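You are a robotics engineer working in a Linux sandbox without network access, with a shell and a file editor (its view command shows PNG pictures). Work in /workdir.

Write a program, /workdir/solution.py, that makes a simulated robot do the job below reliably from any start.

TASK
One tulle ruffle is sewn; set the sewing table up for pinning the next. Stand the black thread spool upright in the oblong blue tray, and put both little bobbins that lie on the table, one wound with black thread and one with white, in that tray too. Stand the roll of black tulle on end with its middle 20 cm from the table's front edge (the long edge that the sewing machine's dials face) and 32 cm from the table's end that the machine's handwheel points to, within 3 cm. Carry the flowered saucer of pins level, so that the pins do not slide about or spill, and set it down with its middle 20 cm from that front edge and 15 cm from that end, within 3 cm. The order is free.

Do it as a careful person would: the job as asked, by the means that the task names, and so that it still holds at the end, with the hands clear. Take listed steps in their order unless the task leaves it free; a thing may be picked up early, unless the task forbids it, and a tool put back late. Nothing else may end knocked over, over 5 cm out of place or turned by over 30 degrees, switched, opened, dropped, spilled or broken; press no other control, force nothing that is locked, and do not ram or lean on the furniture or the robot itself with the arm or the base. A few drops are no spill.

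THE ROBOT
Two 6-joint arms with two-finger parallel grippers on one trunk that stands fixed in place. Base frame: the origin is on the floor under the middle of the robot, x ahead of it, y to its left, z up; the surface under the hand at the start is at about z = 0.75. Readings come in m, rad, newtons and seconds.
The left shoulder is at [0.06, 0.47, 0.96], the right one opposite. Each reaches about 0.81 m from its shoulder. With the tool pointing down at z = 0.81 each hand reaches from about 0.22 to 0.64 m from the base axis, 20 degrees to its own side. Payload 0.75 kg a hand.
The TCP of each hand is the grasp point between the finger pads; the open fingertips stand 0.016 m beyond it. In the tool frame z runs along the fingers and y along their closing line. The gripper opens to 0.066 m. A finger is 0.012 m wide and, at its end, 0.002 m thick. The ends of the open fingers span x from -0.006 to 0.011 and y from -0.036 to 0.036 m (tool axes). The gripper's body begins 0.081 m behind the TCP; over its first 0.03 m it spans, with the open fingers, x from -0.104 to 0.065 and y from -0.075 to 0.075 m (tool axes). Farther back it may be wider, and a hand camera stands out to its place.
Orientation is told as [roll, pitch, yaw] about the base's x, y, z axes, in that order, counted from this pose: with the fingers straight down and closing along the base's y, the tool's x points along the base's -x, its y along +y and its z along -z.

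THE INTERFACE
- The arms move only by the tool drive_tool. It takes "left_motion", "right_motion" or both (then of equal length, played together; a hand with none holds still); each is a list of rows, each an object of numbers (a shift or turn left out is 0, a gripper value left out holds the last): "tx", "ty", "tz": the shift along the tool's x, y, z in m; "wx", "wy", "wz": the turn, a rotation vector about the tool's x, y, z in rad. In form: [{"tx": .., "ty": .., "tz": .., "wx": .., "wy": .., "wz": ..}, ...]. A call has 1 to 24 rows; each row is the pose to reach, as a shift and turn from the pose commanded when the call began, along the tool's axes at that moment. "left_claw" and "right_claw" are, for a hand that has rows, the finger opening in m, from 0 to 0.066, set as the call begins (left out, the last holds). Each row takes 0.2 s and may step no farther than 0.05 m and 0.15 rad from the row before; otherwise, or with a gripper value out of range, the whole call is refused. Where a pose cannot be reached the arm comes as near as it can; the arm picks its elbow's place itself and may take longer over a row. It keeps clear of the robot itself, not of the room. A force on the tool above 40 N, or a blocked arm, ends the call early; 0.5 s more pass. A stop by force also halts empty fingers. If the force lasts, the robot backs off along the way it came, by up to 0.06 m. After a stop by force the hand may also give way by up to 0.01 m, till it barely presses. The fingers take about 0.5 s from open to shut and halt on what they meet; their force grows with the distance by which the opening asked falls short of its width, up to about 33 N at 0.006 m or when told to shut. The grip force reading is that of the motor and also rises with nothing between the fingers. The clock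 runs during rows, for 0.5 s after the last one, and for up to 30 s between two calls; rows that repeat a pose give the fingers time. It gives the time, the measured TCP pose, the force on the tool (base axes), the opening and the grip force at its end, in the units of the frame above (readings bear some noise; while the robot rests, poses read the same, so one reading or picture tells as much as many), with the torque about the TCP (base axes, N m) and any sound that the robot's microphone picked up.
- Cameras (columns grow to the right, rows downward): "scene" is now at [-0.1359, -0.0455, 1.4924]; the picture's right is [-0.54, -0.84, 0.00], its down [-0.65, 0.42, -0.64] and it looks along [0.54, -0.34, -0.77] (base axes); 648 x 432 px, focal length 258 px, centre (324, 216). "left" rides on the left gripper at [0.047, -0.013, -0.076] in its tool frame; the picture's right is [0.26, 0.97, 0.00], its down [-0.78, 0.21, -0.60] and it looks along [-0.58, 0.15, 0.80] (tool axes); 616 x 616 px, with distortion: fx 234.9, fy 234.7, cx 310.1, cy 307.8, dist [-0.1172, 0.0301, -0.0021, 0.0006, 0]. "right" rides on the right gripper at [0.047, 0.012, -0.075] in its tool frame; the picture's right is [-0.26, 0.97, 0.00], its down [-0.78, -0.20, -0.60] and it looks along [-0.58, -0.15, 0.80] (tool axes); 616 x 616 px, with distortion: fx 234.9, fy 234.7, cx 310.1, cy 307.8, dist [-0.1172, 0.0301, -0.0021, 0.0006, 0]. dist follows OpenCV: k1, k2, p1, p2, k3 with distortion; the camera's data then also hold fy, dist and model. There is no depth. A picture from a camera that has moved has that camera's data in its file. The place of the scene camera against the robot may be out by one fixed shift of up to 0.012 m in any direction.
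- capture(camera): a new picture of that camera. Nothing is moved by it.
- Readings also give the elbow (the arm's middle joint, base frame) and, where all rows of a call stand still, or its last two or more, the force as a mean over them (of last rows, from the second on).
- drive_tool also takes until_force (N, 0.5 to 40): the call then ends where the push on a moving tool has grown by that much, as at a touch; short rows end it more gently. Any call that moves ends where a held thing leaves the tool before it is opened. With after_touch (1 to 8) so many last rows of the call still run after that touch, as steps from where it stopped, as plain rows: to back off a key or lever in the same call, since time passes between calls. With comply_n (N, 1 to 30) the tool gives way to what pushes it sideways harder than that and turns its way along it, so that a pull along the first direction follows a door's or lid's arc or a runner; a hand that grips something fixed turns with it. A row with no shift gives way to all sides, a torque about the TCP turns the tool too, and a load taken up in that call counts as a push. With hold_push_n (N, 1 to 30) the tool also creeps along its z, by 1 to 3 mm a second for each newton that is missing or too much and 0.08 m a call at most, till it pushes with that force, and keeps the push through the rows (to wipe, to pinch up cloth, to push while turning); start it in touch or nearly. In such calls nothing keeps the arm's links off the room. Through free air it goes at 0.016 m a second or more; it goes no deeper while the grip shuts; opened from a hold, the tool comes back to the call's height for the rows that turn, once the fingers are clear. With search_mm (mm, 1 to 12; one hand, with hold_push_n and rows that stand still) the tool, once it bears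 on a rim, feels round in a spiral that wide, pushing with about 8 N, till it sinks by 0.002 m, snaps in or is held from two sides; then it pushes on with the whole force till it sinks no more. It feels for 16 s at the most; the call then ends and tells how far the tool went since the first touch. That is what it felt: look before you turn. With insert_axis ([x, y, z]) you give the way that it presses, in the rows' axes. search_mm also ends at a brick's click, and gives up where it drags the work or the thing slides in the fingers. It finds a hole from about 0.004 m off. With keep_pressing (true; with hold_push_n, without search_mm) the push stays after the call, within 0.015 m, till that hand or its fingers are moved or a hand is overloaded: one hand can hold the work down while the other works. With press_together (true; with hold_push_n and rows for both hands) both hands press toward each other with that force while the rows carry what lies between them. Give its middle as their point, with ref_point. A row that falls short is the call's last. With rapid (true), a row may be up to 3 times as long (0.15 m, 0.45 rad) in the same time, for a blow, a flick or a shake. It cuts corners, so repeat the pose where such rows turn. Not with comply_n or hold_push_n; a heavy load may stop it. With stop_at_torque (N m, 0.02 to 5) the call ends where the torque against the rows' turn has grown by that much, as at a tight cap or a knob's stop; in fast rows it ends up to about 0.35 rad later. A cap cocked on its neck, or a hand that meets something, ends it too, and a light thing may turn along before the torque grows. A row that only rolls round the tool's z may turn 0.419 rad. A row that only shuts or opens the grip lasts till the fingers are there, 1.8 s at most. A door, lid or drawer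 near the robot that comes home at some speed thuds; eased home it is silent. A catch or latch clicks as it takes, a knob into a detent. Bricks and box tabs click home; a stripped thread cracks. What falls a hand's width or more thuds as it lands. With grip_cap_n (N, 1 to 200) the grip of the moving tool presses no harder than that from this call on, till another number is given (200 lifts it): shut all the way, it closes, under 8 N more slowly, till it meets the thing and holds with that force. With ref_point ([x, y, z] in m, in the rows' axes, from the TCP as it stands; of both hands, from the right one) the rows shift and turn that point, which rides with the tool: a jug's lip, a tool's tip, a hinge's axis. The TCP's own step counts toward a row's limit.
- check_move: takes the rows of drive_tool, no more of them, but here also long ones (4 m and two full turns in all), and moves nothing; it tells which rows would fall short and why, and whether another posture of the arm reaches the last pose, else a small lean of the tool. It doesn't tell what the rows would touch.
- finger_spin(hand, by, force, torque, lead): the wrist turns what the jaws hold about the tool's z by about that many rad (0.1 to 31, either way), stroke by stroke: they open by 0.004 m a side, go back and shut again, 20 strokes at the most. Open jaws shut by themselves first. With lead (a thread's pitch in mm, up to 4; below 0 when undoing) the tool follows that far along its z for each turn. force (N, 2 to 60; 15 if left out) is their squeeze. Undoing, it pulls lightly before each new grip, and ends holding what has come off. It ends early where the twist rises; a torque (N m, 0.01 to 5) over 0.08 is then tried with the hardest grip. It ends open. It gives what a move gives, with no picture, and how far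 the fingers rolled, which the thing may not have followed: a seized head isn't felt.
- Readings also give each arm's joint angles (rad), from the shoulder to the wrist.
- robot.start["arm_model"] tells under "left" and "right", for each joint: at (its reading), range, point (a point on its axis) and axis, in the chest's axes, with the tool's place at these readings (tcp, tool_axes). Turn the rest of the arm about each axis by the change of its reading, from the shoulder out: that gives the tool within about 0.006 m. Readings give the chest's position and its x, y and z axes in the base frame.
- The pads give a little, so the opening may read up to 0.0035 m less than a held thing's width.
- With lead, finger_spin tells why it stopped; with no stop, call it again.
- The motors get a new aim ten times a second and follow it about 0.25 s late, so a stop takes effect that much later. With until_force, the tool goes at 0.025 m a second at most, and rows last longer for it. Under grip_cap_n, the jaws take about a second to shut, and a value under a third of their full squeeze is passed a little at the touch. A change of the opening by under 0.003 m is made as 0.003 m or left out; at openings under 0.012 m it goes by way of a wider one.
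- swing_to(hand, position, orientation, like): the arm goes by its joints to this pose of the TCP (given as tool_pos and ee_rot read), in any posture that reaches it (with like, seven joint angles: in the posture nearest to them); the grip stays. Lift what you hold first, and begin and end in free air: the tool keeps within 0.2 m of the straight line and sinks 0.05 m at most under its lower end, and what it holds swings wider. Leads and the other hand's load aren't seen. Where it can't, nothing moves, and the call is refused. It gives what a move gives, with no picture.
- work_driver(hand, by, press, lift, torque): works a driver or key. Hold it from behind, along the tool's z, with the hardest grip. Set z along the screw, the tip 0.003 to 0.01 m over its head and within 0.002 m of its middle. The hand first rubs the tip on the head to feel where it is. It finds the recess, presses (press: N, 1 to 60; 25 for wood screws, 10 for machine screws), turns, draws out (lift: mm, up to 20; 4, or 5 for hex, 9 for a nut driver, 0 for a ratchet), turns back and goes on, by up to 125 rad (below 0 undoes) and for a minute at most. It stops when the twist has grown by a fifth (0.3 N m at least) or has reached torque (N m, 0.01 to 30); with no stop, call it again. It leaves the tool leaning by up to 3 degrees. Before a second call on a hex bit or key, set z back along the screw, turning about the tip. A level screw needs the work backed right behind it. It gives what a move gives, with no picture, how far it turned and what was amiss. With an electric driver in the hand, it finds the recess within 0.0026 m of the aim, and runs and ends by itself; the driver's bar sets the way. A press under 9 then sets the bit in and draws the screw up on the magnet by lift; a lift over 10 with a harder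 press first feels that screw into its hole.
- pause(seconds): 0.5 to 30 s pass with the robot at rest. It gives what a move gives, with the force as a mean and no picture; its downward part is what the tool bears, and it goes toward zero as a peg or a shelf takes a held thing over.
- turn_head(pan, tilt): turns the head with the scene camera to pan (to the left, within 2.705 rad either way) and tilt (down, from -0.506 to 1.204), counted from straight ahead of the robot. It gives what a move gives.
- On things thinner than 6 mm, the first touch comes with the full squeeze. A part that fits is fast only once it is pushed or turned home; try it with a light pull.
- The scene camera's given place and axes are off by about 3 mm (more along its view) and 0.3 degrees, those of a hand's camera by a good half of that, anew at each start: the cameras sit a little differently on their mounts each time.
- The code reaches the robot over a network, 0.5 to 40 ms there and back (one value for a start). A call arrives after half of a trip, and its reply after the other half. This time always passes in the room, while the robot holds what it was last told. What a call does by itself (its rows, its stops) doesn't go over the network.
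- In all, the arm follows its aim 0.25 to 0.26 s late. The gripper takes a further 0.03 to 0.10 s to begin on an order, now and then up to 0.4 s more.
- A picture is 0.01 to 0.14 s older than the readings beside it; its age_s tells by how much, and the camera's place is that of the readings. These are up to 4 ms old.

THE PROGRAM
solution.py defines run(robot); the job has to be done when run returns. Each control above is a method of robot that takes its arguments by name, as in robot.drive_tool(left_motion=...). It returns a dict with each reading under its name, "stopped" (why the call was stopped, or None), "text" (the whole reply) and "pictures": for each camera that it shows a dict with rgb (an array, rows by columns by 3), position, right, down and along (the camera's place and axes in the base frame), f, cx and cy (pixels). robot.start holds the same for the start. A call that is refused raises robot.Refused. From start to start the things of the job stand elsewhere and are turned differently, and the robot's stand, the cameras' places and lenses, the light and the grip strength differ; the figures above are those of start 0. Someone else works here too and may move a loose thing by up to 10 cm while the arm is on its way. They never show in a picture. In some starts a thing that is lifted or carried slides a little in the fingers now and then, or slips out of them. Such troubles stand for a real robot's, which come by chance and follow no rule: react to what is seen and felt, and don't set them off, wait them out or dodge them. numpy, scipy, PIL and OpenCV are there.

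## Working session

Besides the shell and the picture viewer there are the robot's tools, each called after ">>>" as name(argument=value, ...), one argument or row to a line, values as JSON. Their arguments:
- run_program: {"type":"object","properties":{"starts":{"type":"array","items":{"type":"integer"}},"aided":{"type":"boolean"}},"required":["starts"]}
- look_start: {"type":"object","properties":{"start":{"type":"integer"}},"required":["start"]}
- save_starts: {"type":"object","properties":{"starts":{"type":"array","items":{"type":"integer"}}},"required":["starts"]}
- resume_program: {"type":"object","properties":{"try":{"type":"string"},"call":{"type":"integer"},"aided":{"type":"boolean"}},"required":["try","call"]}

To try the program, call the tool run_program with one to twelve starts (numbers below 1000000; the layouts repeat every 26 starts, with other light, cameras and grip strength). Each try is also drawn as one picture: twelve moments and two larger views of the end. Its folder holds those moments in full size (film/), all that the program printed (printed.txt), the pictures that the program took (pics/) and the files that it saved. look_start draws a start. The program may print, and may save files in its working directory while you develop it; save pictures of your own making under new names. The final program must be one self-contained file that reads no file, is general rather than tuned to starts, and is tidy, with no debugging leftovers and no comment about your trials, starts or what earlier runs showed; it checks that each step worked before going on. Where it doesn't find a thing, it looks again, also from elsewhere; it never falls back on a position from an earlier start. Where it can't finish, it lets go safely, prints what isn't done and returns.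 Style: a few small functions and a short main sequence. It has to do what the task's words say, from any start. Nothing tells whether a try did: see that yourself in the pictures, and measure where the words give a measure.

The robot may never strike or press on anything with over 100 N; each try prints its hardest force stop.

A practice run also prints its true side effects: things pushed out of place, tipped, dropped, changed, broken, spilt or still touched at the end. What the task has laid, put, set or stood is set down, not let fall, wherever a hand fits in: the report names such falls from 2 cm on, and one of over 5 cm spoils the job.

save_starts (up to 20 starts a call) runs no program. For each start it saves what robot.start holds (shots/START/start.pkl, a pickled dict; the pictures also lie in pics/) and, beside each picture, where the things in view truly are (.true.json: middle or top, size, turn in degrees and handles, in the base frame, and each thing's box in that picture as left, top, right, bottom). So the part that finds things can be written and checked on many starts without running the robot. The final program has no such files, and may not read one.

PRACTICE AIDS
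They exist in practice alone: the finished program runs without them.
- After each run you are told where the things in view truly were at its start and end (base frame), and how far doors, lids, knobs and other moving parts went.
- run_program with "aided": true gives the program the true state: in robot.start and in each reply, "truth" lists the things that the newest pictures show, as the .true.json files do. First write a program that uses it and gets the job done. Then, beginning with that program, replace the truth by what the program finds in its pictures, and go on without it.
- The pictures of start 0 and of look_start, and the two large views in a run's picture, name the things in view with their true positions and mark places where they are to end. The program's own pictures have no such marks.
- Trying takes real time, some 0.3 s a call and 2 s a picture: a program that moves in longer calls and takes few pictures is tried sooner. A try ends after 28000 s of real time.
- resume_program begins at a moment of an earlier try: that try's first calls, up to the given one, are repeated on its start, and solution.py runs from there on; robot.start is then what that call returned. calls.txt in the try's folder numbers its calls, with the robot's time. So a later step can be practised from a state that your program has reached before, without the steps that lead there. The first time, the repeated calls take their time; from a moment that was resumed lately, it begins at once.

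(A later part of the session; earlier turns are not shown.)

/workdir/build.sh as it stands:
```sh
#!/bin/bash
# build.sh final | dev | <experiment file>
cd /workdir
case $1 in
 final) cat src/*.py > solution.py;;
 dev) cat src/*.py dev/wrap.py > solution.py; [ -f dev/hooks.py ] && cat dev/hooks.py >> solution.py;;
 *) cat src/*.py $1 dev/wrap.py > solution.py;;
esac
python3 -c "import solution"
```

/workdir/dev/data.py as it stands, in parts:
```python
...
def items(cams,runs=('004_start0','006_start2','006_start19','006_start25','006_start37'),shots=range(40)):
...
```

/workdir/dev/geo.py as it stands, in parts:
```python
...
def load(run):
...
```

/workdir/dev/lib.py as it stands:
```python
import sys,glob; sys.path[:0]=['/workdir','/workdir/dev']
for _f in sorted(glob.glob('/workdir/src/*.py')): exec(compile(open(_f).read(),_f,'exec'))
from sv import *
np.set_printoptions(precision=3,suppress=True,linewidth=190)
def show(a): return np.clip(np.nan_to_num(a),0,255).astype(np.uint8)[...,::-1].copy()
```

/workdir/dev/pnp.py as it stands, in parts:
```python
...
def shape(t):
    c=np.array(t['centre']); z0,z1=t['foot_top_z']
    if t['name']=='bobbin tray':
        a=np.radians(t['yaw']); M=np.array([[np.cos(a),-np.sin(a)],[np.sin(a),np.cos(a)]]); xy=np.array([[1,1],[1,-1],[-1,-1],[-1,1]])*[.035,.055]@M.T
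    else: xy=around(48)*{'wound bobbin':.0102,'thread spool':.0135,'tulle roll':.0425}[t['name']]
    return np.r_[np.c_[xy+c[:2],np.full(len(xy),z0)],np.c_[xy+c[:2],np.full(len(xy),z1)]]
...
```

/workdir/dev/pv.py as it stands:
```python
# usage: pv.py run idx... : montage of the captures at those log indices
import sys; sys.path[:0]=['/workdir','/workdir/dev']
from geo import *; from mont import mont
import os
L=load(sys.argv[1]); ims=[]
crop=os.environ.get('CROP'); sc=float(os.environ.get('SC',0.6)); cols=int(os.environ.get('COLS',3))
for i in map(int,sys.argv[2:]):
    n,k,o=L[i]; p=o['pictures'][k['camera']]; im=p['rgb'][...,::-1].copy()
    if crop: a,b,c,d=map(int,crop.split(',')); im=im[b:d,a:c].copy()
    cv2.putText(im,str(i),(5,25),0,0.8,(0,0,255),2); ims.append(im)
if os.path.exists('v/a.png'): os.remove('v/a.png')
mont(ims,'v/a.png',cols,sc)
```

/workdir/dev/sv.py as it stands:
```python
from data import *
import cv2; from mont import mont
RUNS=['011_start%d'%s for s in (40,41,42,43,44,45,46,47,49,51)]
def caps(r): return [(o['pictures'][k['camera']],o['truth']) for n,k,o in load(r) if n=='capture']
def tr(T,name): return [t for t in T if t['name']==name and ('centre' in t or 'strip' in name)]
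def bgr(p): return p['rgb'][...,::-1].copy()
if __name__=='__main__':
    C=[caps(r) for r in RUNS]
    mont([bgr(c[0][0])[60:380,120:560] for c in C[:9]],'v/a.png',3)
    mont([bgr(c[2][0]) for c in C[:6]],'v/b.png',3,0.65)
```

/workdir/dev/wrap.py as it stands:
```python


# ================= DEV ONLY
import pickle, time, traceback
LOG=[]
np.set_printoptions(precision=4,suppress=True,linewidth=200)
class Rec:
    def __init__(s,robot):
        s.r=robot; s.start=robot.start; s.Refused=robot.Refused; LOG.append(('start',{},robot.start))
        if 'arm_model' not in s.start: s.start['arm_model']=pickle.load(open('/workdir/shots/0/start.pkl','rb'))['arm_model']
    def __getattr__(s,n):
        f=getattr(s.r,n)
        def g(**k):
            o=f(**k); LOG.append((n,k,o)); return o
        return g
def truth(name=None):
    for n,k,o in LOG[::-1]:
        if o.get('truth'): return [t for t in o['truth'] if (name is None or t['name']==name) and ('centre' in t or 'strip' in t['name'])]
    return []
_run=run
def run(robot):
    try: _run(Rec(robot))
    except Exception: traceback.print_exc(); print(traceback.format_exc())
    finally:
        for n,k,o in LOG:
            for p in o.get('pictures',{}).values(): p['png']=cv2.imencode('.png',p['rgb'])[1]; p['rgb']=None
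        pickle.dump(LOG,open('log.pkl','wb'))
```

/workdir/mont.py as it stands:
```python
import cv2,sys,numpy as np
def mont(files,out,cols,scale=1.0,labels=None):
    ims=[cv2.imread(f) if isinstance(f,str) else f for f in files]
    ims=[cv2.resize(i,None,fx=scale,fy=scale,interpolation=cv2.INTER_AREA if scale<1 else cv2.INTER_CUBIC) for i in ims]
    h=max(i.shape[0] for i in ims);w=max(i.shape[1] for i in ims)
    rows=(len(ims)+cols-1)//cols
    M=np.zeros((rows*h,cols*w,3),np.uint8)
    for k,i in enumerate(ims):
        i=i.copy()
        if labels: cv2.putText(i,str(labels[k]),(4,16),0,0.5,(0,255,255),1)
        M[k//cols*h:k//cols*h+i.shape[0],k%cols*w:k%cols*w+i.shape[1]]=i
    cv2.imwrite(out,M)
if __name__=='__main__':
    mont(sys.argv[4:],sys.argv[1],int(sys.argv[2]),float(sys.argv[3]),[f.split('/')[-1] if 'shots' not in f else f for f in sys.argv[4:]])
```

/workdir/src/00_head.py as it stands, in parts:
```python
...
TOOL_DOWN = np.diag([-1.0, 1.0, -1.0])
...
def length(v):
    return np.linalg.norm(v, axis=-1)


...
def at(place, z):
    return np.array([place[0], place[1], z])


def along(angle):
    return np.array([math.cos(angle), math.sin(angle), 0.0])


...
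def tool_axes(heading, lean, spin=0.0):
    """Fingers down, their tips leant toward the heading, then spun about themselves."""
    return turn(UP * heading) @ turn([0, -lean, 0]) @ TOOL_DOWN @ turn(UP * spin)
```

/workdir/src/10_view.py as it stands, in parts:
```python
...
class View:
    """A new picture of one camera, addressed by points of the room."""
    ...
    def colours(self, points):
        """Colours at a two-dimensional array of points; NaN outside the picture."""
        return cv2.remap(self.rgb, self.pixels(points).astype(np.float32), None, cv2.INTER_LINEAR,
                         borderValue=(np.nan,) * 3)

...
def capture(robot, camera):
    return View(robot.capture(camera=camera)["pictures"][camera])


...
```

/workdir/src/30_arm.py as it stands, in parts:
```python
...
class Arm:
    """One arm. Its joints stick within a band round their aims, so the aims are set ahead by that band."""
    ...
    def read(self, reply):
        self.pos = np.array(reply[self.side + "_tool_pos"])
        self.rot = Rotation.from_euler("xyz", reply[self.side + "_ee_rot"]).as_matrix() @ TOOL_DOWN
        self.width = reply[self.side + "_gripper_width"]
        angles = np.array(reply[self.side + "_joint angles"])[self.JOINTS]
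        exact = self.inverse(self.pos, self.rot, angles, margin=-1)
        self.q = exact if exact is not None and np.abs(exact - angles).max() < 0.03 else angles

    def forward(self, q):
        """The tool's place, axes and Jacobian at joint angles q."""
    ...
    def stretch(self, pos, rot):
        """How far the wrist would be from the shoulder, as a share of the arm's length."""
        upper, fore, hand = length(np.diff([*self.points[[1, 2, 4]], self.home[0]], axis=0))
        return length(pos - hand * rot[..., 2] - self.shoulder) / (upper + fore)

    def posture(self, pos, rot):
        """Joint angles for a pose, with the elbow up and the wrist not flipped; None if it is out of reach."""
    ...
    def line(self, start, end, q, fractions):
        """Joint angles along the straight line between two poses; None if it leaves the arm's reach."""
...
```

View /workdir/v/a.png

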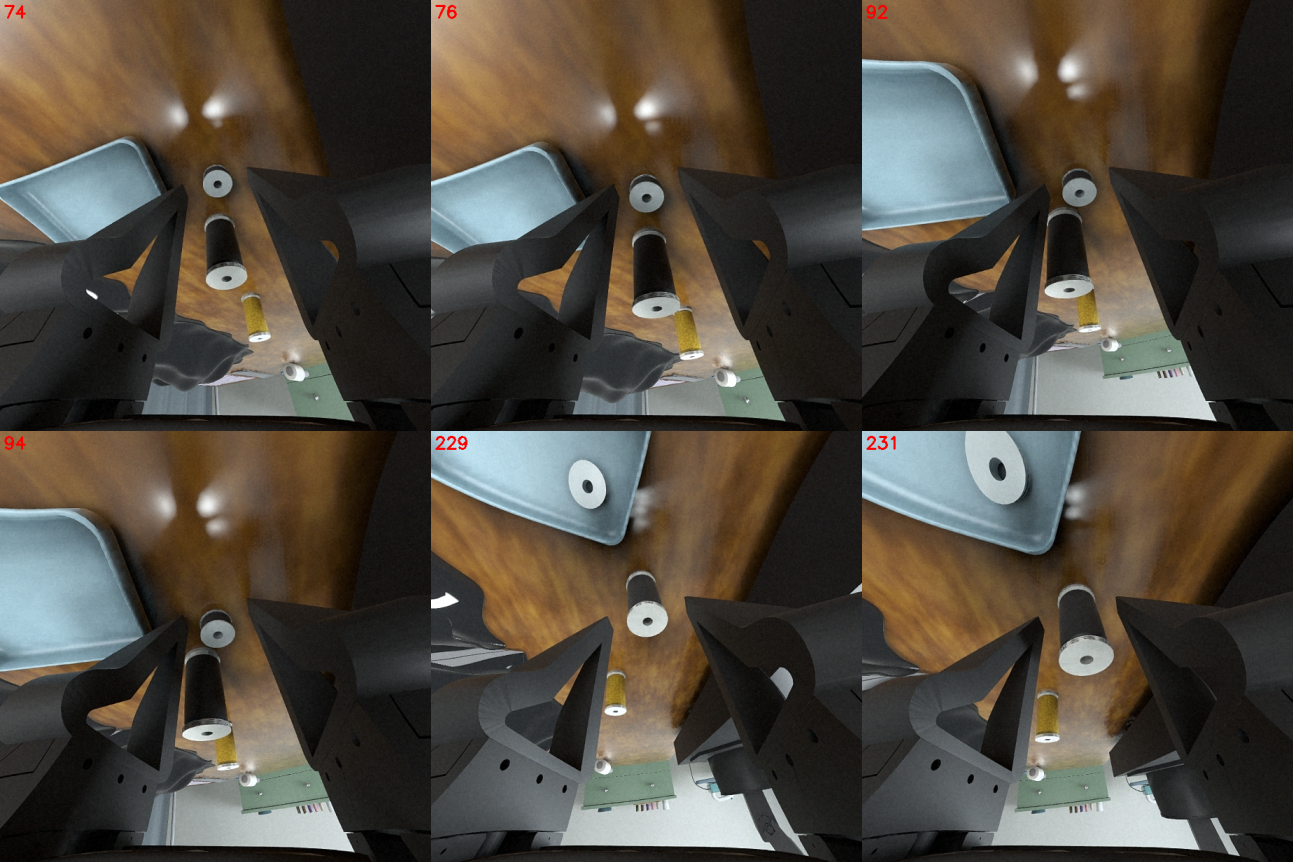

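```bash
cd /workdir && cat > dev/rd.py <<'E'
# usage: rd.py run a b : readings of calls a..b
import sys; sys.path[:0]=['/workdir','/workdir/dev']
from geo import *
np.set_printoptions(precision=4,suppress=True,linewidth=220)
L=load(sys.argv[1])
for i in range(int(sys.argv[2]),int(sys.argv[3])+1):
    n,k,o=L[i]
    if n=='capture':
        print(i,'cap',k['camera'],[(t['name'][6:10],np.round(np.array(t['centre'])*1e3).astype(int).tolist()) for t in o.get('truth',[]) if 'centre' in t and t['name'] in('wound bobbin','thread spool','tulle roll','flowered saucer')]); continue
    s='left' if ('left_motion' in k or k.get('hand')=='left') else 'right'
    rows=k.get(s+'_motion',[])
    print(i,n,s[0],len(rows),{a:b for a,b in k.items() if 'motion' not in a and a not in('like','orientation')},'t%.1f'%o['clock'],'pos',np.array(o[s+'_tool_pos']),'F',o[s+'_wrist_force'],'w',o[s+'_gripper_width'],'g',o[s+'_finger_force'],o['stopped'] or '')
E
python3 dev/rd.py 012_start45 24 28; python3 dev/rd.py 012_start45 50 59;python3 dev/rd.py 012_start45 75 79; python3 dev/rd.py 012_start45 93 96; python3 dev/rd.py 012_start45 226 236
```

```text
24 drive_tool r 5 {} t39.8 pos [ 0.3784 -0.083   0.77  ] F [3.7, 4.2, 5.9] w 0.038 g 0.0 
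25 cap right [(' spo', [269, 107, 777]), ('bobb', [380, -81, 756]), (' spo', [310, 248, 777])]
26 drive_tool r 6 {'right_claw': 0.0} t42.3 pos [ 0.3782 -0.083   0.7696] F [0.6, -0.8, 6.5] w 0.018 g 25.7 
27 drive_tool r 7 {} t44.3 pos [ 0.3772 -0.0837  0.7925] F [-1.1, -1.9, -8.9] w 0.018 g 25.8 
28 drive_tool r 8 {} t46.6 pos [ 0.3772 -0.0826  0.8649] F [-1.2, -1.0, -10.5] w 0.018 g 25.9 
50 drive_tool r 7 {} t100.8 pos [0.3048 0.0452 0.8622] F [0.0, 2.1, -8.1] w 0.018 g 25.7 
51 drive_tool r 10 {} t103.4 pos [0.2459 0.0643 0.8652] F [10.9, 30.8, -1.4] w 0.018 g 26.0 
52 drive_tool r 16 {} t107.2 pos [0.2472 0.0643 0.7875] F [2.6, 7.6, 4.9] w 0.018 g 25.7 
53 drive_tool r 6 {} t108.9 pos [0.2474 0.0636 0.7742] F [0.3, -1.3, 5.4] w 0.018 g 26.0 
54 drive_tool r 4 {} t110.3 pos [0.247  0.0649 0.7701] F [-8.5, -23.8, 5.1] w 0.018 g 25.4 
55 drive_tool r 4 {} t111.7 pos [0.2456 0.0644 0.7686] F [2.9, 7.9, 5.0] w 0.018 g 25.7 
56 drive_tool r 5 {} t113.2 pos [0.2461 0.0648 0.7681] F [-1.3, 1.2, 9.2] w 0.018 g 26.2 
57 drive_tool r 4 {'right_claw': 0.028999999999999998} t115.0 pos [0.247  0.0639 0.7632] F [-0.5, 0.3, 8.2] w 0.0287 g 0.1 
58 drive_tool r 11 {} t117.7 pos [0.2474 0.0639 0.8204] F [0.4, 2.0, -8.0] w 0.029 g 0.0 
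59 drive_tool r 4 {} t119.1 pos [0.2469 0.0628 0.8602] F [-1.1, -2.2, -9.1] w 0.029 g 0.0 
75 drive_tool r 5 {} t145.3 pos [0.2433 0.067  0.7687] F [1.6, 2.6, 4.1] w 0.038 g 0.0 
76 cap right [(' spo', [269, 107, 777]), ('bobb', [245, 68, 756]), (' spo', [310, 248, 777])]
77 drive_tool r 6 {'right_claw': 0.0} t148.2 pos [0.2428 0.0661 0.7665] F [-0.5, -2.9, 3.3] w 0.0 g 21.0 
78 drive_tool r 3 {'right_claw': 0.03} t149.6 pos [0.2423 0.0663 0.7664] F [-2.2, -3.3, 3.7] w 0.0299 g 0.1 
79 drive_tool r 14 {} t152.9 pos [0.2422 0.0662 0.8581] F [-1.2, -1.9, -9.4] w 0.0299 g 0.1 
93 drive_tool r 3 {} t170.6 pos [0.2469 0.0803 0.7651] F [3.2, 8.1, 4.5] w 0.038 g 0.0 
94 cap right [(' spo', [273, 112, 777]), ('bobb', [250, 85, 756]), (' spo', [310, 248, 777])]
95 drive_tool r 6 {'right_claw': 0.0} t173.1 pos [0.2469 0.0794 0.763 ] F [-4.6, -12.8, 5.2] w 0.0 g 20.2 
96 drive_tool r 3 {'right_claw': 0.03} t174.4 pos [0.2354 0.0817 0.7642] F [-6.1, -3.9, 8.6] w 0.029 g 0.1 
226 drive_tool r 4 {} t486.6 pos [0.2794 0.1063 0.877 ] F [-5.8, -14.5, -0.5] w 0.0461 g 0.1 
227 cap right [(' spo', [273, 112, 777]), ('bobb', [152, 415, 756]), ('bobb', [304, 43, 760]), ('roll', [570, -304, 830]), ('ed s', [732, -278, 764]), (' spo', [310, 248, 777])]
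228 drive_tool r 8 {} t489.3 pos [0.275  0.1053 0.8221] F [-1.7, -5.6, 4.5] w 0.0461 g 0.1 
229 cap right [(' spo', [273, 112, 777]), ('bobb', [152, 415, 756]), ('bobb', [304, 43, 760]), ('roll', [570, -304, 830]), ('ed s', [732, -278, 764]), (' spo', [310, 248, 777])]
230 drive_tool r 7 {} t491.9 pos [0.2747 0.1087 0.7859] F [4.0, 10.6, 4.2] w 0.0461 g 0.0 
231 cap right [(' spo', [273, 112, 777]), ('bobb', [152, 415, 756]), ('bobb', [304, 43, 760]), ('roll', [570, -304, 830]), ('ed s', [732, -278, 764]), (' spo', [310, 248, 777])]
232 drive_tool r 3 {} t493.7 pos [0.2705 0.1109 0.7885] F [-11.5, -29.1, -0.1] w 0.0461 g 0.2 stopped in row 3 (right hand): the force on the tool passed its limit at 40 N (the readings are from after the stop); the commanded pose is now the measured one
233 drive_tool r 3 {'right_claw': 0.0461} t494.8 pos [0.2706 0.111  0.7888] F [-2.3, -6.6, 1.2] w 0.0461 g 0.2 
234 drive_tool r 11 {} t497.6 pos [0.2694 0.1086 0.8462] F [-5.4, -13.3, -2.2] w 0.0461 g 0.0 
235 drive_tool r 3 {'right_claw': 0.0461} t498.7 pos [0.2695 0.1086 0.8464] F [-5.4, -11.0, -2.4] w 0.0461 g 0.1 
236 drive_tool r 4 {} t500.1 pos [0.2694 0.107  0.8575] F [-9.8, -23.7, -1.8] w 0.0461 g 0.1 
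```

```bash
cd /workdir && cat > dev/x1.py <<'E'

def run(robot):
    robot.capture(camera='right')
    for w in (0.030,0.024,0.020,0.016,0.012,0.0):
        r=robot.drive_tool(right_motion=[{}]*4,right_claw=w)
        o=robot.capture(camera='right')
        print(w,r['right_tool_pos'],r['right_gripper_width'],r['right_finger_force'],[t for t in o['truth'] if t['name']=='wound bobbin'])
E
./build.sh dev/x1.py; ls runs | tail -5
```

```text
011_start46
011_start47
011_start49
011_start51
012_start45
```

>>> resume_program(
  try="012_start45",
  call=75,
  aided=true,
)

```text
start 45: the program ran to its end; ended at 155 s after 13 calls; force stops 0; side effects: none; picture: runs/013_start45/film.png
truly, at the start (base frame, m): thread spool middle [0.269, 0.107, 0.777], turned -7.0 degrees; bobbin tray top [0.328, 0.026, 0.752], turned -110.0 degrees; wound bobbin middle [0.38, -0.081, 0.756], turned 70.0 degrees; wound bobbin middle [0.258, -0.178, 0.756], turned -138.0 degrees; tulle roll middle [0.57, -0.304, 0.83], turned -115.0 degrees; sewing table front strip top [0.26, 0.298, 0.75], turned -90.0 degrees; flowered saucer middle [0.732, -0.278, 0.764], turned -90.0 degrees; bobbin tray middle [0.328, 0.026, 0.758], turned -110.0 degrees; gathered tulle ruffle middle [0.543, -0.029, 0.78], its own corners [[0.497, -0.117, 0.751], [0.504, 0.058, 0.786], [0.504, 0.068, 0.812], [0.496, -0.09, 0.816]], 44% lying open; thread spool middle [0.31, 0.248, 0.777], turned -90.0 degrees; speed slider middle [0.78, 0.005, 0.959], slid to 0.022 (shut 0.022, open 0.044); reverse lever middle [0.776, 0.061, 0.976], slid to -0.0 (shut 0.0, open 0.012); stitch length dial middle [0.773, -0.131, 0.971], turned to 60.0 degrees (shut 0.0, open 180.0); stitch pattern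 dial middle [0.772, -0.134, 0.873], turned to 0.0 degrees (shut 0.0, open 180.0)
truly, at the end (base frame, m): thread spool middle [0.269, 0.108, 0.777], turned -7.0 degrees; bobbin tray top [0.328, 0.026, 0.752], turned -110.0 degrees; wound bobbin middle [0.254, 0.084, 0.756], turned 169.0 degrees; wound bobbin middle [0.258, -0.178, 0.756], turned -138.0 degrees; tulle roll middle [0.57, -0.304, 0.83], turned -115.0 degrees; sewing table front strip top [0.26, 0.298, 0.75], turned -90.0 degrees; flowered saucer middle [0.732, -0.278, 0.764], turned -90.0 degrees; bobbin tray middle [0.328, 0.026, 0.758], turned -110.0 degrees; thread spool middle [0.31, 0.248, 0.777], turned -90.0 degrees; gathered tulle ruffle middle [0.543, -0.029, 0.78], its own corners [[0.497, -0.117, 0.751], [0.504, 0.058, 0.786], [0.504, 0.068, 0.812], [0.496, -0.09, 0.816]], 44% lying open
truly, parts that move: speed slider slides from 22 (shut) to 44 (open) mm: 22 at the start, 22 to 22 on the way, 22 at the end; reverse lever slides from 0 (shut) to 12 (open) mm: -0 at the start, -0 to -0 on the way, -0 at the end; stitch length dial turns from 0 (shut) to 180 (open) degrees: 60 at the start, 60 to 60 on the way, 60 at the end; stitch pattern dial turns from 0 (shut) to 180 (open) degrees: 0 at the start, 0 to 0 on the way, 0 at the end; accessory drawer slides from 0 (shut) to 48 (open) mm: 0 at the start, 0 to 0 on the way, 0 at the end; power switch turns from -14 (shut) to 14 (open) degrees: 14 at the start, 14 to 14 on the way, 14 at the end; start stop button slides from 0 (shut) to 2 (open) mm: -0 at the start, -0 to -0 on the way, -0 at the end; bobbin cover slides from 0 (shut) to 34 (open) mm: 0 at the start, 0 to 0 on the way, 0 at the end
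0.03 [0.2429, 0.0664, 0.7668] 0.0299 0.0 [{'name': 'wound bobbin', 'centre': [0.245, 0.068, 0.756], 'size': [0.02, 0.02, 0.012], 'yaw': 112.0, 'tilt': 0, 'foot_top_z': [0.75, 0.762]}, {'name': 'wound bobbin', 'centre': [0.258, -0.178, 0.756], 'size': [0.02, 0.02, 0.012], 'yaw': -138.0, 'tilt': 0, 'foot_top_z': [0.75, 0.762]}]
0.024 [0.2423, 0.0662, 0.7664] 0.0241 0.1 [{'name': 'wound bobbin', 'centre': [0.244, 0.068, 0.756], 'size': [0.02, 0.02, 0.012], 'yaw': 112.0, 'tilt': 0, 'foot_top_z': [0.75, 0.762]}, {'name': 'wound bobbin', 'centre': [0.258, -0.178, 0.756], 'size': [0.02, 0.02, 0.012], 'yaw': -138.0, 'tilt': 0, 'foot_top_z': [0.75, 0.762]}]
0.02 [0.2421, 0.0651, 0.7649] 0.02 0.1 [{'name': 'wound bobbin', 'centre': [0.242, 0.069, 0.756], 'size': [0.02, 0.02, 0.012], 'yaw': 112.0, 'tilt': 0, 'foot_top_z': [0.75, 0.762]}, {'name': 'wound bobbin', 'centre': [0.258, -0.178, 0.756], 'size': [0.02, 0.02, 0.012], 'yaw': -138.0, 'tilt': 0, 'foot_top_z': [0.75, 0.762]}]
0.016 [0.2424, 0.0656, 0.7639] 0.0157 0.0 [{'name': 'wound bobbin', 'centre': [0.254, 0.084, 0.756], 'size': [0.02, 0.02, 0.012], 'yaw': 169.0, 'tilt': 0, 'foot_top_z': [0.75, 0.762]}, {'name': 'wound bobbin', 'centre': [0.258, -0.178, 0.756], 'size': [0.02, 0.02, 0.012], 'yaw': -138.0, 'tilt': 0, 'foot_top_z': [0.75, 0.762]}]
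0.012 [0.2424, 0.0656, 0.7639] 0.0119 0.1 [{'name': 'wound bobbin', 'centre': [0.254, 0.084, 0.756], 'size': [0.02, 0.02, 0.012], 'yaw': 169.0, 'tilt': 0, 'foot_top_z': [0.75, 0.762]}, {'name': 'wound bobbin', 'centre': [0.258, -0.178, 0.756], 'size': [0.02, 0.02, 0.012], 'yaw': -138.0, 'tilt': 0, 'foot_top_z': [0.75, 0.762]}]
0.0 [0.2424, 0.0656, 0.764] 0.0 20.8 [{'name': 'wound bobbin', 'centre': [0.254, 0.084, 0.756], 'size': [0.02, 0.02, 0.012], 'yaw': 169.0, 'tilt': 0, 'foot_top_z': [0.75, 0.762]}, {'name': 'wound bobbin', 'centre': [0.258, -0.178, 0.756], 'size': [0.02, 0.02, 0.012], 'yaw': -138.0, 'tilt': 0, 'foot_top_z': [0.75, 0.762]}]
```

```bash
cd /workdir && CROP=210,170,420,350 SC=2 python3 dev/pv.py 013_start45 1 3 5 7 9 13
```

```text
(no output)
```

View /workdir/v/a.png

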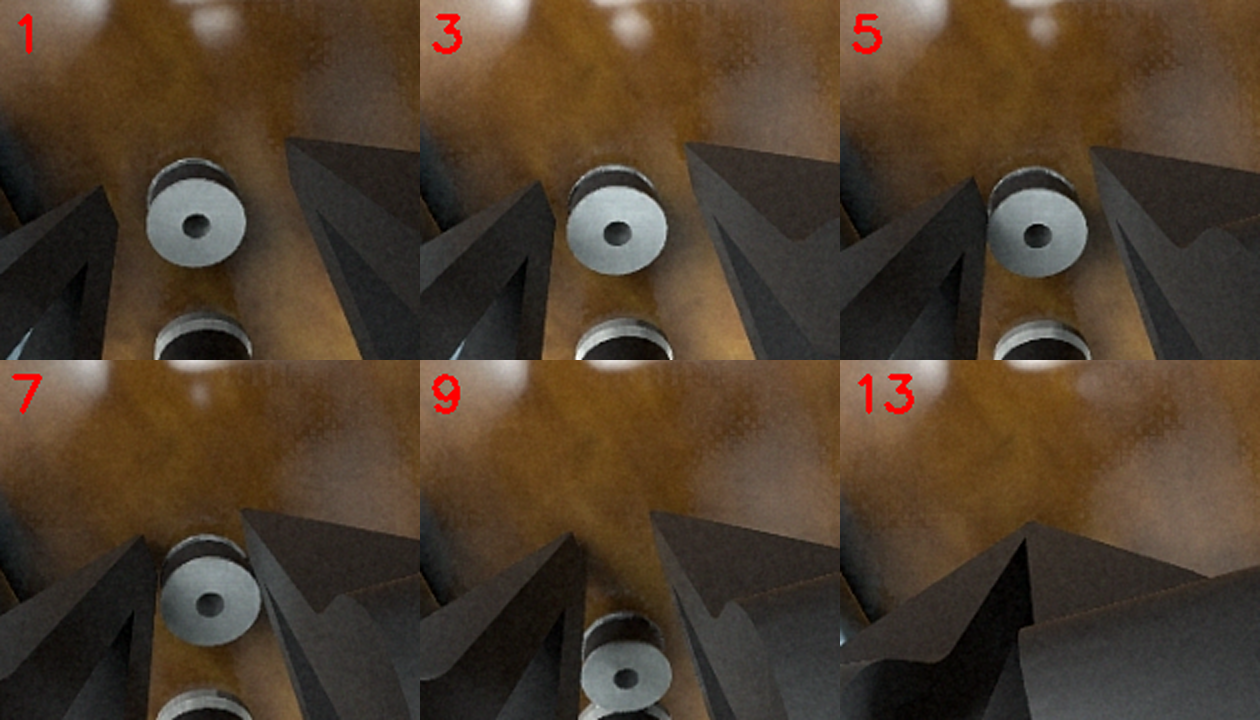

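```bash
cd /workdir && cat > dev/f1.py <<'E'
from lib import *
ims=[]
for run,idx,side in (('012_start45',15,'right'),('012_start45',187,'left'),('011_start40',None,'right'),('011_start42',None,'left')):
    L=load(run)
    if idx is None: idx=[i for i,(n,k,o) in enumerate(L) if n=='capture' and k['camera']==side][0]
    n,k,o=L[idx]; v=View(o['pictures'][side])
    pos=np.array(o[side+'_tool_pos']); rot=Rotation.from_euler('xyz',o[side+'_ee_rot']).as_matrix()@TOOL_DOWN; w=o[side+'_gripper_width']
    print(w,(v.pos-pos)@rot)
    for s in (-1,1):
        z,x=np.meshgrid(np.arange(-0.04,0.025,0.0002),np.arange(-0.03,0.03,0.0002),indexing='ij')
        P=np.stack([x,np.full_like(x,s*w/2),z],-1)@rot.T+pos
        im=show(255*(np.nan_to_num(v.colours(P))/255)**0.5)
        for xx in range(-30,31,10): cv2.line(im,(150+xx*5,0),(150+xx*5,400),(0,255,0) if xx==0 else (0,120,0),1)
        for zz in (0,16,-20): cv2.line(im,(0,200+zz*5),(300,200+zz*5),(0,120,0),1)
        ims.append(im)
mont(ims,'v/a.png',4)
E
rm -f v/a.png; cd dev && python3 - <<'E'
import os; os.chdir('/workdir'); import sys; sys.path.insert(0,'/workdir/dev'); exec(open('dev/f1.py').read())
E
```

```text
0.0661 [ 0.048  0.013 -0.076]
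0.0661 [ 0.047 -0.012 -0.076]
0.066 [ 0.048  0.013 -0.076]
0.066 [ 0.047 -0.012 -0.076]
```

View /workdir/v/a.png

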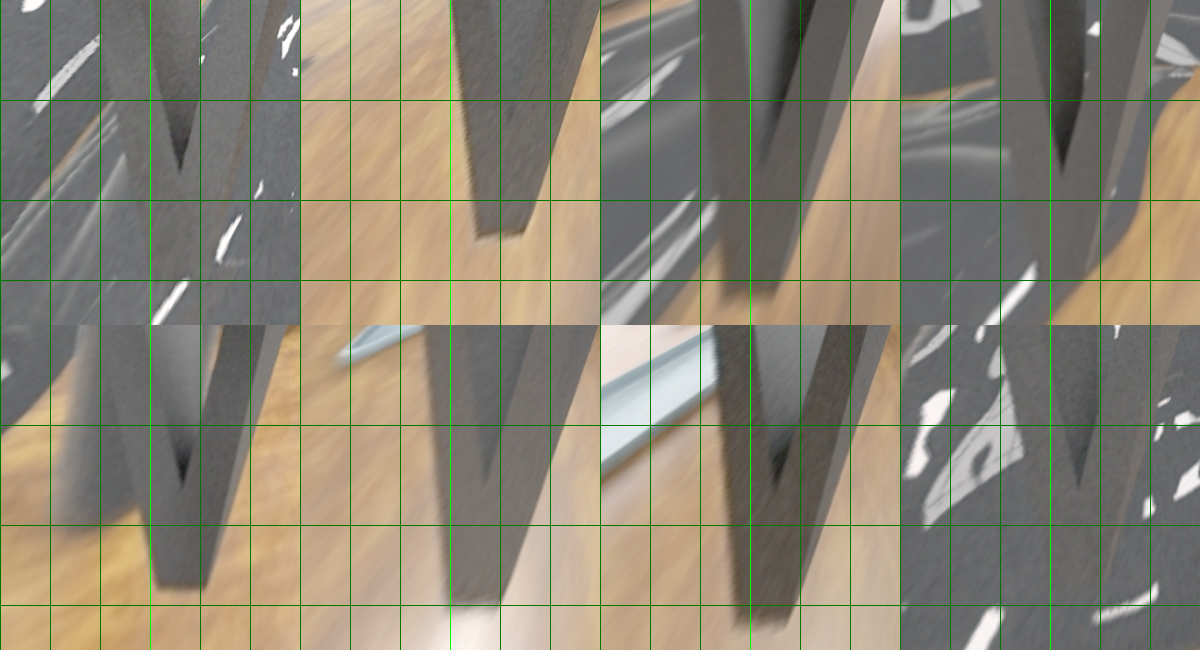

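```bash
cd /workdir
cat > dev/f2.py <<'E'
from lib import *
import glob
class R: pass
rows=[]
for run in ['012_start45']+RUNS:
    L=load(run); r=R(); r.start=L[0][2]; A={s:Arm(r,s) for s in ('left','right')}
    for n,k,o in L[1:]:
        if n not in('drive_tool','swing_to'): continue
        s='left' if ('left_motion' in k or k.get('hand')=='left') else 'right'
        a=A[s]; a.read(o); rows.append((a.stretch(a.pos,a.rot),a.q[2],length(np.array(o[s+'_wrist_force'])),abs(math.sin(a.q[4]))))
rows=np.array(rows)
for lo,hi in zip([0,.6,.7,.8,.85,.9,.92,.94,.95,.96,.97,.98,.99],[.6,.7,.8,.85,.9,.92,.94,.95,.96,.97,.98,.99,1.1]):
    m=(rows[:,0]>=lo)&(rows[:,0]<hi)
    if m.any(): print(lo,hi,m.sum(),'elbow %.2f'%rows[m,1].mean(),'F mean %.1f max %.1f'%(rows[m,2].mean(),rows[m,2].max()))
L=load('012_start45'); print([t for t in L[231][2]['truth'] if t['name'] in('wound bobbin','bobbin tray')])
a=A['right']; print(a.points,a.home[0],a.limits)
E
python3 dev/f2.py
```

```text
0 0.6 89 elbow 2.15 F mean 12.3 max 15.6
0.6 0.7 30 elbow 1.97 F mean 13.0 max 15.8
0.7 0.8 23 elbow 1.59 F mean 14.6 max 18.2
0.8 0.85 32 elbow 1.36 F mean 14.8 max 24.9
0.85 0.9 17 elbow 1.21 F mean 14.8 max 24.7
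0.9 0.92 11 elbow 1.04 F mean 12.5 max 31.2
0.92 0.94 24 elbow 0.93 F mean 12.9 max 32.6
0.94 0.95 10 elbow 0.86 F mean 11.3 max 32.7
0.95 0.96 8 elbow 0.80 F mean 18.0 max 32.5
0.96 0.97 12 elbow 0.71 F mean 16.5 max 35.3
0.97 0.98 17 elbow 0.64 F mean 21.8 max 35.8
0.98 0.99 6 elbow 0.56 F mean 17.2 max 34.9
0.99 1.1 4 elbow 0.40 F mean 17.1 max 25.7
[{'name': 'bobbin tray', 'top': [0.328, 0.026, 0.752], 'size': [0.062, 0.102], 'yaw': -110.0}, {'name': 'wound bobbin', 'centre': [0.152, 0.415, 0.756], 'size': [0.02, 0.02, 0.012], 'yaw': 57.0, 'tilt': 0, 'foot_top_z': [0.75, 0.762]}, {'name': 'wound bobbin', 'centre': [0.304, 0.043, 0.76], 'size': [0.02, 0.02, 0.012], 'yaw': -33.0, 'tilt': 0, 'foot_top_z': [0.754, 0.766]}, {'name': 'bobbin tray', 'centre': [0.328, 0.026, 0.758], 'size': [0.07, 0.11, 0.016], 'yaw': -110.0, 'tilt': 0, 'foot_top_z': [0.75, 0.766]}]
[[ 0.06  -0.47   0.912]
 [ 0.06  -0.47   0.96 ]
 [ 0.102 -0.461  1.263]
 [ 0.293 -0.421  1.217]
 [ 0.388 -0.401  1.194]
 [ 0.387 -0.401  1.089]] [ 0.386 -0.402  0.994] [[-3.054  3.054]
 [-1.815  1.222]
 [ 0.035  3.107]
 [-3.054  3.054]
 [-1.833  2.199]
 [-3.054  3.054]]
```

```bash
cd /workdir && cat > dev/f3.py <<'E'
from lib import *
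import itertools,os
class R: pass
for run in ['012_start45']+RUNS+[d for d in sorted(os.listdir('runs')) if d[:3] in('006','008') and os.path.exists(f'runs/{d}/log.pkl')]:
    L=load(run); r=R(); r.start=L[0][2]
    if 'left_tool_pos' not in r.start: continue
    A={s:Arm(r,s) for s in ('left','right')}; T={'left':[],'right':[]}
    for n,k,o in L[1:]:
        if n not in('drive_tool','swing_to'): continue
        s='left' if ('left_motion' in k or k.get('hand')=='left') else 'right'
        a=A[s]; a.read(o); J=a.forward(a.q)[2]; T[s].append(J.T@np.r_[o[s+'_wrist_force'],o[s+'_ft_torque']])
    print(run,*[(s[0],np.percentile(np.abs(T[s]),90,axis=0).round(2).tolist()) for s in T if T[s]])
a=A['right']
for lean in (0,0.4):
  for d in np.arange(0.4,0.7,0.02):
    pos=at(a.shoulder,0.78)+d*along(1.0); rot=tool_axes(1.0,lean); q=a.posture(pos,rot)
    if q is None: continue
    J=a.forward(q)[2]; f=np.array([1.0,4.5,2.3,0.3,0.4,0.2])
    F=max(length(np.linalg.solve(J.T,f*s)[:3]) for s in itertools.product((-1,1),repeat=6))
    print(lean,'%.2f st %.3f F %.0f'%(d,a.stretch(pos,rot),F))
E
python3 dev/f3.py
```

```text
012_start45 ('l', [0.99, 1.88, 6.23, 0.49, 3.86, 0.06]) ('r', [0.7, 4.73, 7.28, 0.29, 5.77, 0.07])
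011_start40 ('l', [0.55, 0.98, 5.26, 0.33, 3.29, 0.07]) ('r', [0.7, 4.15, 5.87, 0.29, 3.28, 0.05])
011_start41 ('l', [0.44, 1.05, 4.6, 0.38, 2.8, 0.07]) ('r', [0.34, 3.25, 5.08, 0.24, 3.47, 0.03])
011_start42 ('l', [0.41, 1.02, 4.41, 0.4, 2.69, 0.09]) ('r', [0.55, 3.65, 5.62, 0.26, 3.73, 0.07])
011_start43 ('l', [0.49, 1.31, 4.89, 0.36, 2.83, 0.05]) ('r', [0.7, 3.38, 5.77, 0.28, 3.81, 0.06])
011_start44 ('l', [0.42, 1.38, 5.12, 0.41, 2.75, 0.04]) ('r', [0.37, 3.4, 5.36, 0.24, 3.11, 0.05])
011_start45 ('l', [0.64, 1.16, 4.87, 0.44, 2.9, 0.06]) ('r', [0.6, 3.94, 6.33, 0.34, 4.1, 0.06])
011_start46 ('l', [0.39, 0.68, 4.08, 0.28, 2.66, 0.05]) ('r', [0.38, 3.69, 5.61, 0.38, 3.75, 0.06])
011_start47 ('l', [0.54, 1.01, 4.48, 0.31, 2.69, 0.08]) ('r', [0.61, 3.19, 4.66, 0.27, 3.41, 0.05])
011_start49 ('l', [0.26, 1.5, 5.45, 0.45, 2.86, 0.06]) ('r', [0.64, 2.94, 4.67, 0.35, 3.09, 0.06])
011_start51 ('l', [0.59, 1.34, 5.25, 0.29, 3.03, 0.07]) ('r', [0.39, 3.51, 6.04, 0.36, 3.65, 0.08])
006_start19 ('l', [0.91, 1.56, 5.13, 0.25, 3.62, 0.07]) ('r', [0.4, 2.02, 6.21, 0.29, 4.68, 0.05])
006_start2 ('l', [0.54, 2.92, 5.85, 0.23, 3.78, 0.06]) ('r', [0.62, 2.35, 6.61, 0.33, 4.85, 0.05])
006_start25 ('l', [0.5, 2.36, 5.82, 0.36, 3.7, 0.05]) ('r', [0.53, 3.29, 7.04, 0.25, 4.93, 0.06])
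006_start37 ('l', [0.52, 1.62, 5.11, 0.23, 3.23, 0.07]) ('r', [0.6, 1.62, 5.67, 0.27, 4.15, 0.05])
008_start0 ('r', [2.92, 3.19, 3.53, 0.85, 3.76, 0.09])
0 0.40 st 0.661 F 23
0 0.42 st 0.694 F 24
0 0.44 st 0.727 F 25
0 0.46 st 0.760 F 26
0 0.48 st 0.793 F 27
0 0.50 st 0.826 F 29
0 0.52 st 0.859 F 32
0 0.54 st 0.892 F 35
0 0.56 st 0.925 F 42
0 0.58 st 0.958 F 55
0.4 0.40 st 0.532 F 24
0.4 0.42 st 0.565 F 23
0.4 0.44 st 0.598 F 23
0.4 0.46 st 0.631 F 23
0.4 0.48 st 0.664 F 24
0.4 0.50 st 0.697 F 24
0.4 0.52 st 0.730 F 25
0.4 0.54 st 0.763 F 26
0.4 0.56 st 0.796 F 27
0.4 0.58 st 0.829 F 29
0.4 0.60 st 0.862 F 32
0.4 0.62 st 0.895 F 36
0.4 0.64 st 0.928 F 43
0.4 0.66 st 0.961 F 57
```

```bash
cd /workdir && cat > dev/f3.py <<'E'
from lib import *
import itertools,os
class R: pass
for run in ['012_start45']+RUNS+[d for d in sorted(os.listdir('runs')) if d[:3] in('006','008') and os.path.exists(f'runs/{d}/log.pkl')]:
    L=load(run); r=R(); r.start=L[0][2]
    if 'left_tool_pos' not in r.start: continue
    A={s:Arm(r,s) for s in ('left','right')}; T={'left':[],'right':[]}
    for n,k,o in L[1:]:
        if n not in('drive_tool','swing_to'): continue
        s='left' if ('left_motion' in k or k.get('hand')=='left') else 'right'
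        a=A[s]; a.read(o); J=a.forward(a.q)[2]; F=np.array(o[s+'_wrist_force']); T[s].append((J.T@np.r_[F,np.cross(-0.2*a.rot[:,2],F)])[:3])
    print(run,*[(s[0],np.percentile(T[s],[3,97],axis=0).T.round(1).tolist()) for s in T if T[s]])
    if run=='012_start45': print(np.array(T['right'])[20:60].round(1).tolist())
E
python3 dev/f3.py
```

```text
012_start45 ('l', [[-0.5, 0.5], [-2.2, 2.7], [-1.9, 2.9]]) ('r', [[-0.6, 0.6], [-3.3, 5.1], [-2.3, 2.9]])
[[0.3, 5.4, 3.0], [0.1, -2.7, 1.0], [-0.1, -2.5, -1.1], [0.4, 4.7, 2.6], [-0.2, 4.0, -0.1], [0.2, 4.2, -0.4], [0.2, -2.3, -1.8], [0.5, 4.8, 2.3], [-0.1, 4.2, -0.9], [0.0, -2.6, -2.1], [-0.4, -3.1, -1.4], [0.1, -3.1, 1.1], [-0.1, -2.8, -2.3], [0.9, -5.2, -2.7], [0.3, -4.6, -2.3], [0.2, 4.7, 2.2], [0.2, 4.9, 2.8], [-0.1, -1.9, 1.0], [-0.0, -1.6, 0.5], [-0.6, 4.3, 0.6], [0.5, -1.9, -0.4], [-0.4, -2.3, -1.8], [0.3, -3.0, -2.2], [0.2, -2.5, -2.1], [-0.2, -3.0, -2.2], [-0.6, -2.8, -1.7], [-0.4, -2.3, -1.5], [-0.3, -1.9, -0.6], [0.6, -2.1, -0.6], [0.3, 5.1, 2.9], [0.5, -2.4, 1.4], [0.5, -2.0, 0.2], [-0.0, 3.5, -1.7], [-0.0, -2.3, -1.1], [-0.1, -1.7, 1.0], [-0.6, -2.4, -2.0], [-0.3, -2.2, -2.1], [-0.0, -3.5, -0.7], [-0.2, -2.5, -2.3], [0.1, -2.9, 0.2]]
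011_start40 ('l', [[-0.3, 0.3], [-2.1, 3.1], [-2.2, 2.6]]) ('r', [[-0.7, 0.5], [-2.5, 3.8], [-2.4, 3.0]])
011_start41 ('l', [[-0.3, 0.2], [-1.9, 2.9], [-1.7, 2.2]]) ('r', [[-0.4, 0.3], [-2.5, 3.4], [-2.0, 2.3]])
011_start42 ('l', [[-0.3, 0.3], [-1.4, 2.8], [-1.7, 2.2]]) ('r', [[-0.3, 0.3], [-2.8, 4.0], [-2.2, 2.6]])
011_start43 ('l', [[-0.2, 0.4], [-1.8, 2.6], [-1.8, 2.5]]) ('r', [[-0.8, 0.2], [-2.4, 4.1], [-1.9, 2.4]])
011_start44 ('l', [[-0.1, 0.5], [-1.7, 2.4], [-1.9, 2.7]]) ('r', [[-0.3, 0.2], [-2.3, 3.2], [-2.5, 2.8]])
011_start45 ('l', [[-0.5, 0.4], [-1.8, 2.3], [-2.1, 2.1]]) ('r', [[-0.3, 0.5], [-2.7, 3.7], [-2.4, 2.8]])
011_start46 ('l', [[-0.4, 0.2], [-1.6, 2.5], [-1.9, 1.9]]) ('r', [[-0.4, 0.4], [-2.6, 3.9], [-2.0, 2.6]])
011_start47 ('l', [[-0.3, 0.4], [-1.4, 2.7], [-1.9, 2.2]]) ('r', [[-0.5, 0.3], [-2.7, 4.2], [-2.0, 2.5]])
011_start49 ('l', [[-0.4, 0.3], [-1.6, 2.4], [-2.3, 2.8]]) ('r', [[-0.6, 0.4], [-2.2, 3.2], [-1.9, 2.4]])
011_start51 ('l', [[-0.3, 0.3], [-1.7, 2.7], [-1.9, 2.6]]) ('r', [[-0.7, 0.3], [-2.2, 3.8], [-2.3, 3.1]])
006_start19 ('l', [[-0.4, 0.7], [-2.2, 3.6], [-2.1, 2.6]]) ('r', [[-0.3, 0.4], [-2.9, 3.4], [-2.3, 2.9]])
006_start2 ('l', [[-0.4, 0.4], [-2.3, 3.7], [-2.1, 2.8]]) ('r', [[-0.4, 0.6], [-2.7, 3.1], [-2.2, 2.8]])
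006_start25 ('l', [[-0.4, 0.6], [-2.2, 3.9], [-2.2, 2.7]]) ('r', [[-0.3, 0.5], [-1.9, 3.1], [-2.2, 2.8]])
006_start37 ('l', [[-0.5, 0.3], [-2.0, 3.2], [-1.8, 2.3]]) ('r', [[-0.5, 0.5], [-2.5, 3.3], [-1.9, 2.3]])
008_start0 ('r', [[-0.9, 0.8], [-3.1, 6.0], [-1.6, 2.0]])
```

```bash
cd /workdir && cat dev/data.py | head -20; cat > dev/map.py <<'E'
import sys; sys.path[:0]=['/workdir','/workdir/dev']
import json,glob,numpy as np,cv2
from mont import mont
ims=[]
S=330
def P(x,y): return int((0.42-y)*S),int((0.88-x)*S)
for s in range(26):
    T=[]
    for f in glob.glob(f'shots/{s}/pics/*.true.json'):
        d=json.load(open(f)); d=d if isinstance(d,list) else d.get('things',d); T+=d
    im=np.full((int(0.8*S),int(1.05*S),3),255,np.uint8)
    for t in T:
        n=t['name']
        if 'strip' in n:
            fx,ey=t['top'][0]-0.14,t['top'][1]-0.818
            cv2.line(im,P(fx,0.42),P(fx,ey),(0,0,0)); cv2.line(im,P(fx,ey),P(0.9,ey),(0,0,0))
            cv2.circle(im,P(fx+.2,ey+.32),int(.043*S),(0,160,0)); cv2.circle(im,P(fx+.2,ey+.15),int(.074*S),(0,160,0))
        if 'centre' not in t: continue
        c=t['centre']
        if n=='bobbin tray':
            a=np.radians(t['yaw']); M=np.array([[np.cos(a),-np.sin(a)],[np.sin(a),np.cos(a)]])
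            cv2.fillPoly(im,[np.array([P(*(c[:2]+M@np.array(v))) for v in [(.035,.055),(.035,-.055),(-.035,-.055),(-.035,.055)]])],(255,150,0))
        elif 'ruffle' in n:
            a=np.radians(t.get('yaw',0)); sz=t.get('size',[.1,.2]); M=np.array([[np.cos(a),-np.sin(a)],[np.sin(a),np.cos(a)]])
            cv2.polylines(im,[np.array([P(*(c[:2]+M@(np.array(v)*sz[:2]/2))) for v in [(1,1),(1,-1),(-1,-1),(-1,1)]])],True,(150,150,150))
            if s==0: print(t)
        elif n in('wound bobbin','thread spool','tulle roll','flowered saucer'):
            cv2.circle(im,P(*c[:2]),int(t['size'][0]/2*S+.5),{'wound bobbin':(0,0,255),'thread spool':(0,0,0),'tulle roll':(80,80,80),'flowered saucer':(255,0,255)}[n],-1)
    cv2.putText(im,str(s),(2,14),0,0.5,(0,0,0)); cv2.rectangle(im,(0,0),im.shape[1::-1],(0,0,0)); ims.append(im)
mont(ims,'v/a.png',5,0.8)
E
rm -f v/a.png; python3 dev/map.py
```

```text
import sys,json,glob,pickle; sys.path[:0]=['/workdir','/workdir/dev']
from geo import load
import numpy as np
def items(cams,runs=('004_start0','006_start2','006_start19','006_start25','006_start37'),shots=range(40)):
    for s in shots:
        d=pickle.load(open(f'/workdir/shots/{s}/start.pkl','rb'))
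        T={}
        for cn in ('left','right','scene'):
            for t in json.load(open(f'/workdir/shots/{s}/pics/000_{cn}.true.json'))['things']: T[(t['name'],tuple(t.get('centre',t.get('top',[]))))]=t
        for cn in cams: yield f's{s}{cn[0]}',d['pictures'][cn],list(T.values()),d,cn
    for r in runs:
        for i,(n,k,o) in enumerate(load(r)):
            if n=='capture' and k['camera'] in cams: yield f'{r}:{i}',o['pictures'][k['camera']],o.get('truth'),o,k['camera']
def tops(T,name): return [np.array([*t['centre'][:2],t['foot_top_z'][1]]) for t in T if t['name']==name and 'foot_top_z' in t]
{'name': 'gathered tulle ruffle', 'centre': [0.643, -0.08, 0.78], 'corners': [[0.792, 0.019, 0.751], [0.528, 0.123, 0.751], [0.518, -0.205, 0.751], [0.759, -0.222, 0.751]], 'top_z': 0.853, 'own_corners': [[0.597, -0.168, 0.751], [0.604, 0.008, 0.786], [0.604, 0.018, 0.812], [0.596, -0.14, 0.816]], 'lies_open': 0.44, 'box': [173, 170, 266, 247]}
{'name': 'gathered tulle ruffle', 'centre': [0.643, -0.08, 0.78], 'corners': [[0.792, 0.019, 0.751], [0.528, 0.123, 0.751], [0.518, -0.205, 0.751], [0.759, -0.222, 0.751]], 'top_z': 0.853, 'own_corners': [[0.597, -0.168, 0.751], [0.604, 0.008, 0.786], [0.604, 0.018, 0.812], [0.596, -0.14, 0.816]], 'lies_open': 0.44, 'box': [443, 314, 602, 377]}
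{'name': 'gathered tulle ruffle', 'centre': [0.643, -0.08, 0.78], 'corners': [[0.792, 0.019, 0.751], [0.528, 0.123, 0.751], [0.518, -0.205, 0.751], [0.759, -0.222, 0.751]], 'top_z': 0.853, 'own_corners': [[0.597, -0.168, 0.751], [0.604, 0.008, 0.786], [0.604, 0.018, 0.812], [0.596, -0.14, 0.816]], 'lies_open': 0.44, 'box': [111, 298, 344, 430]}
```

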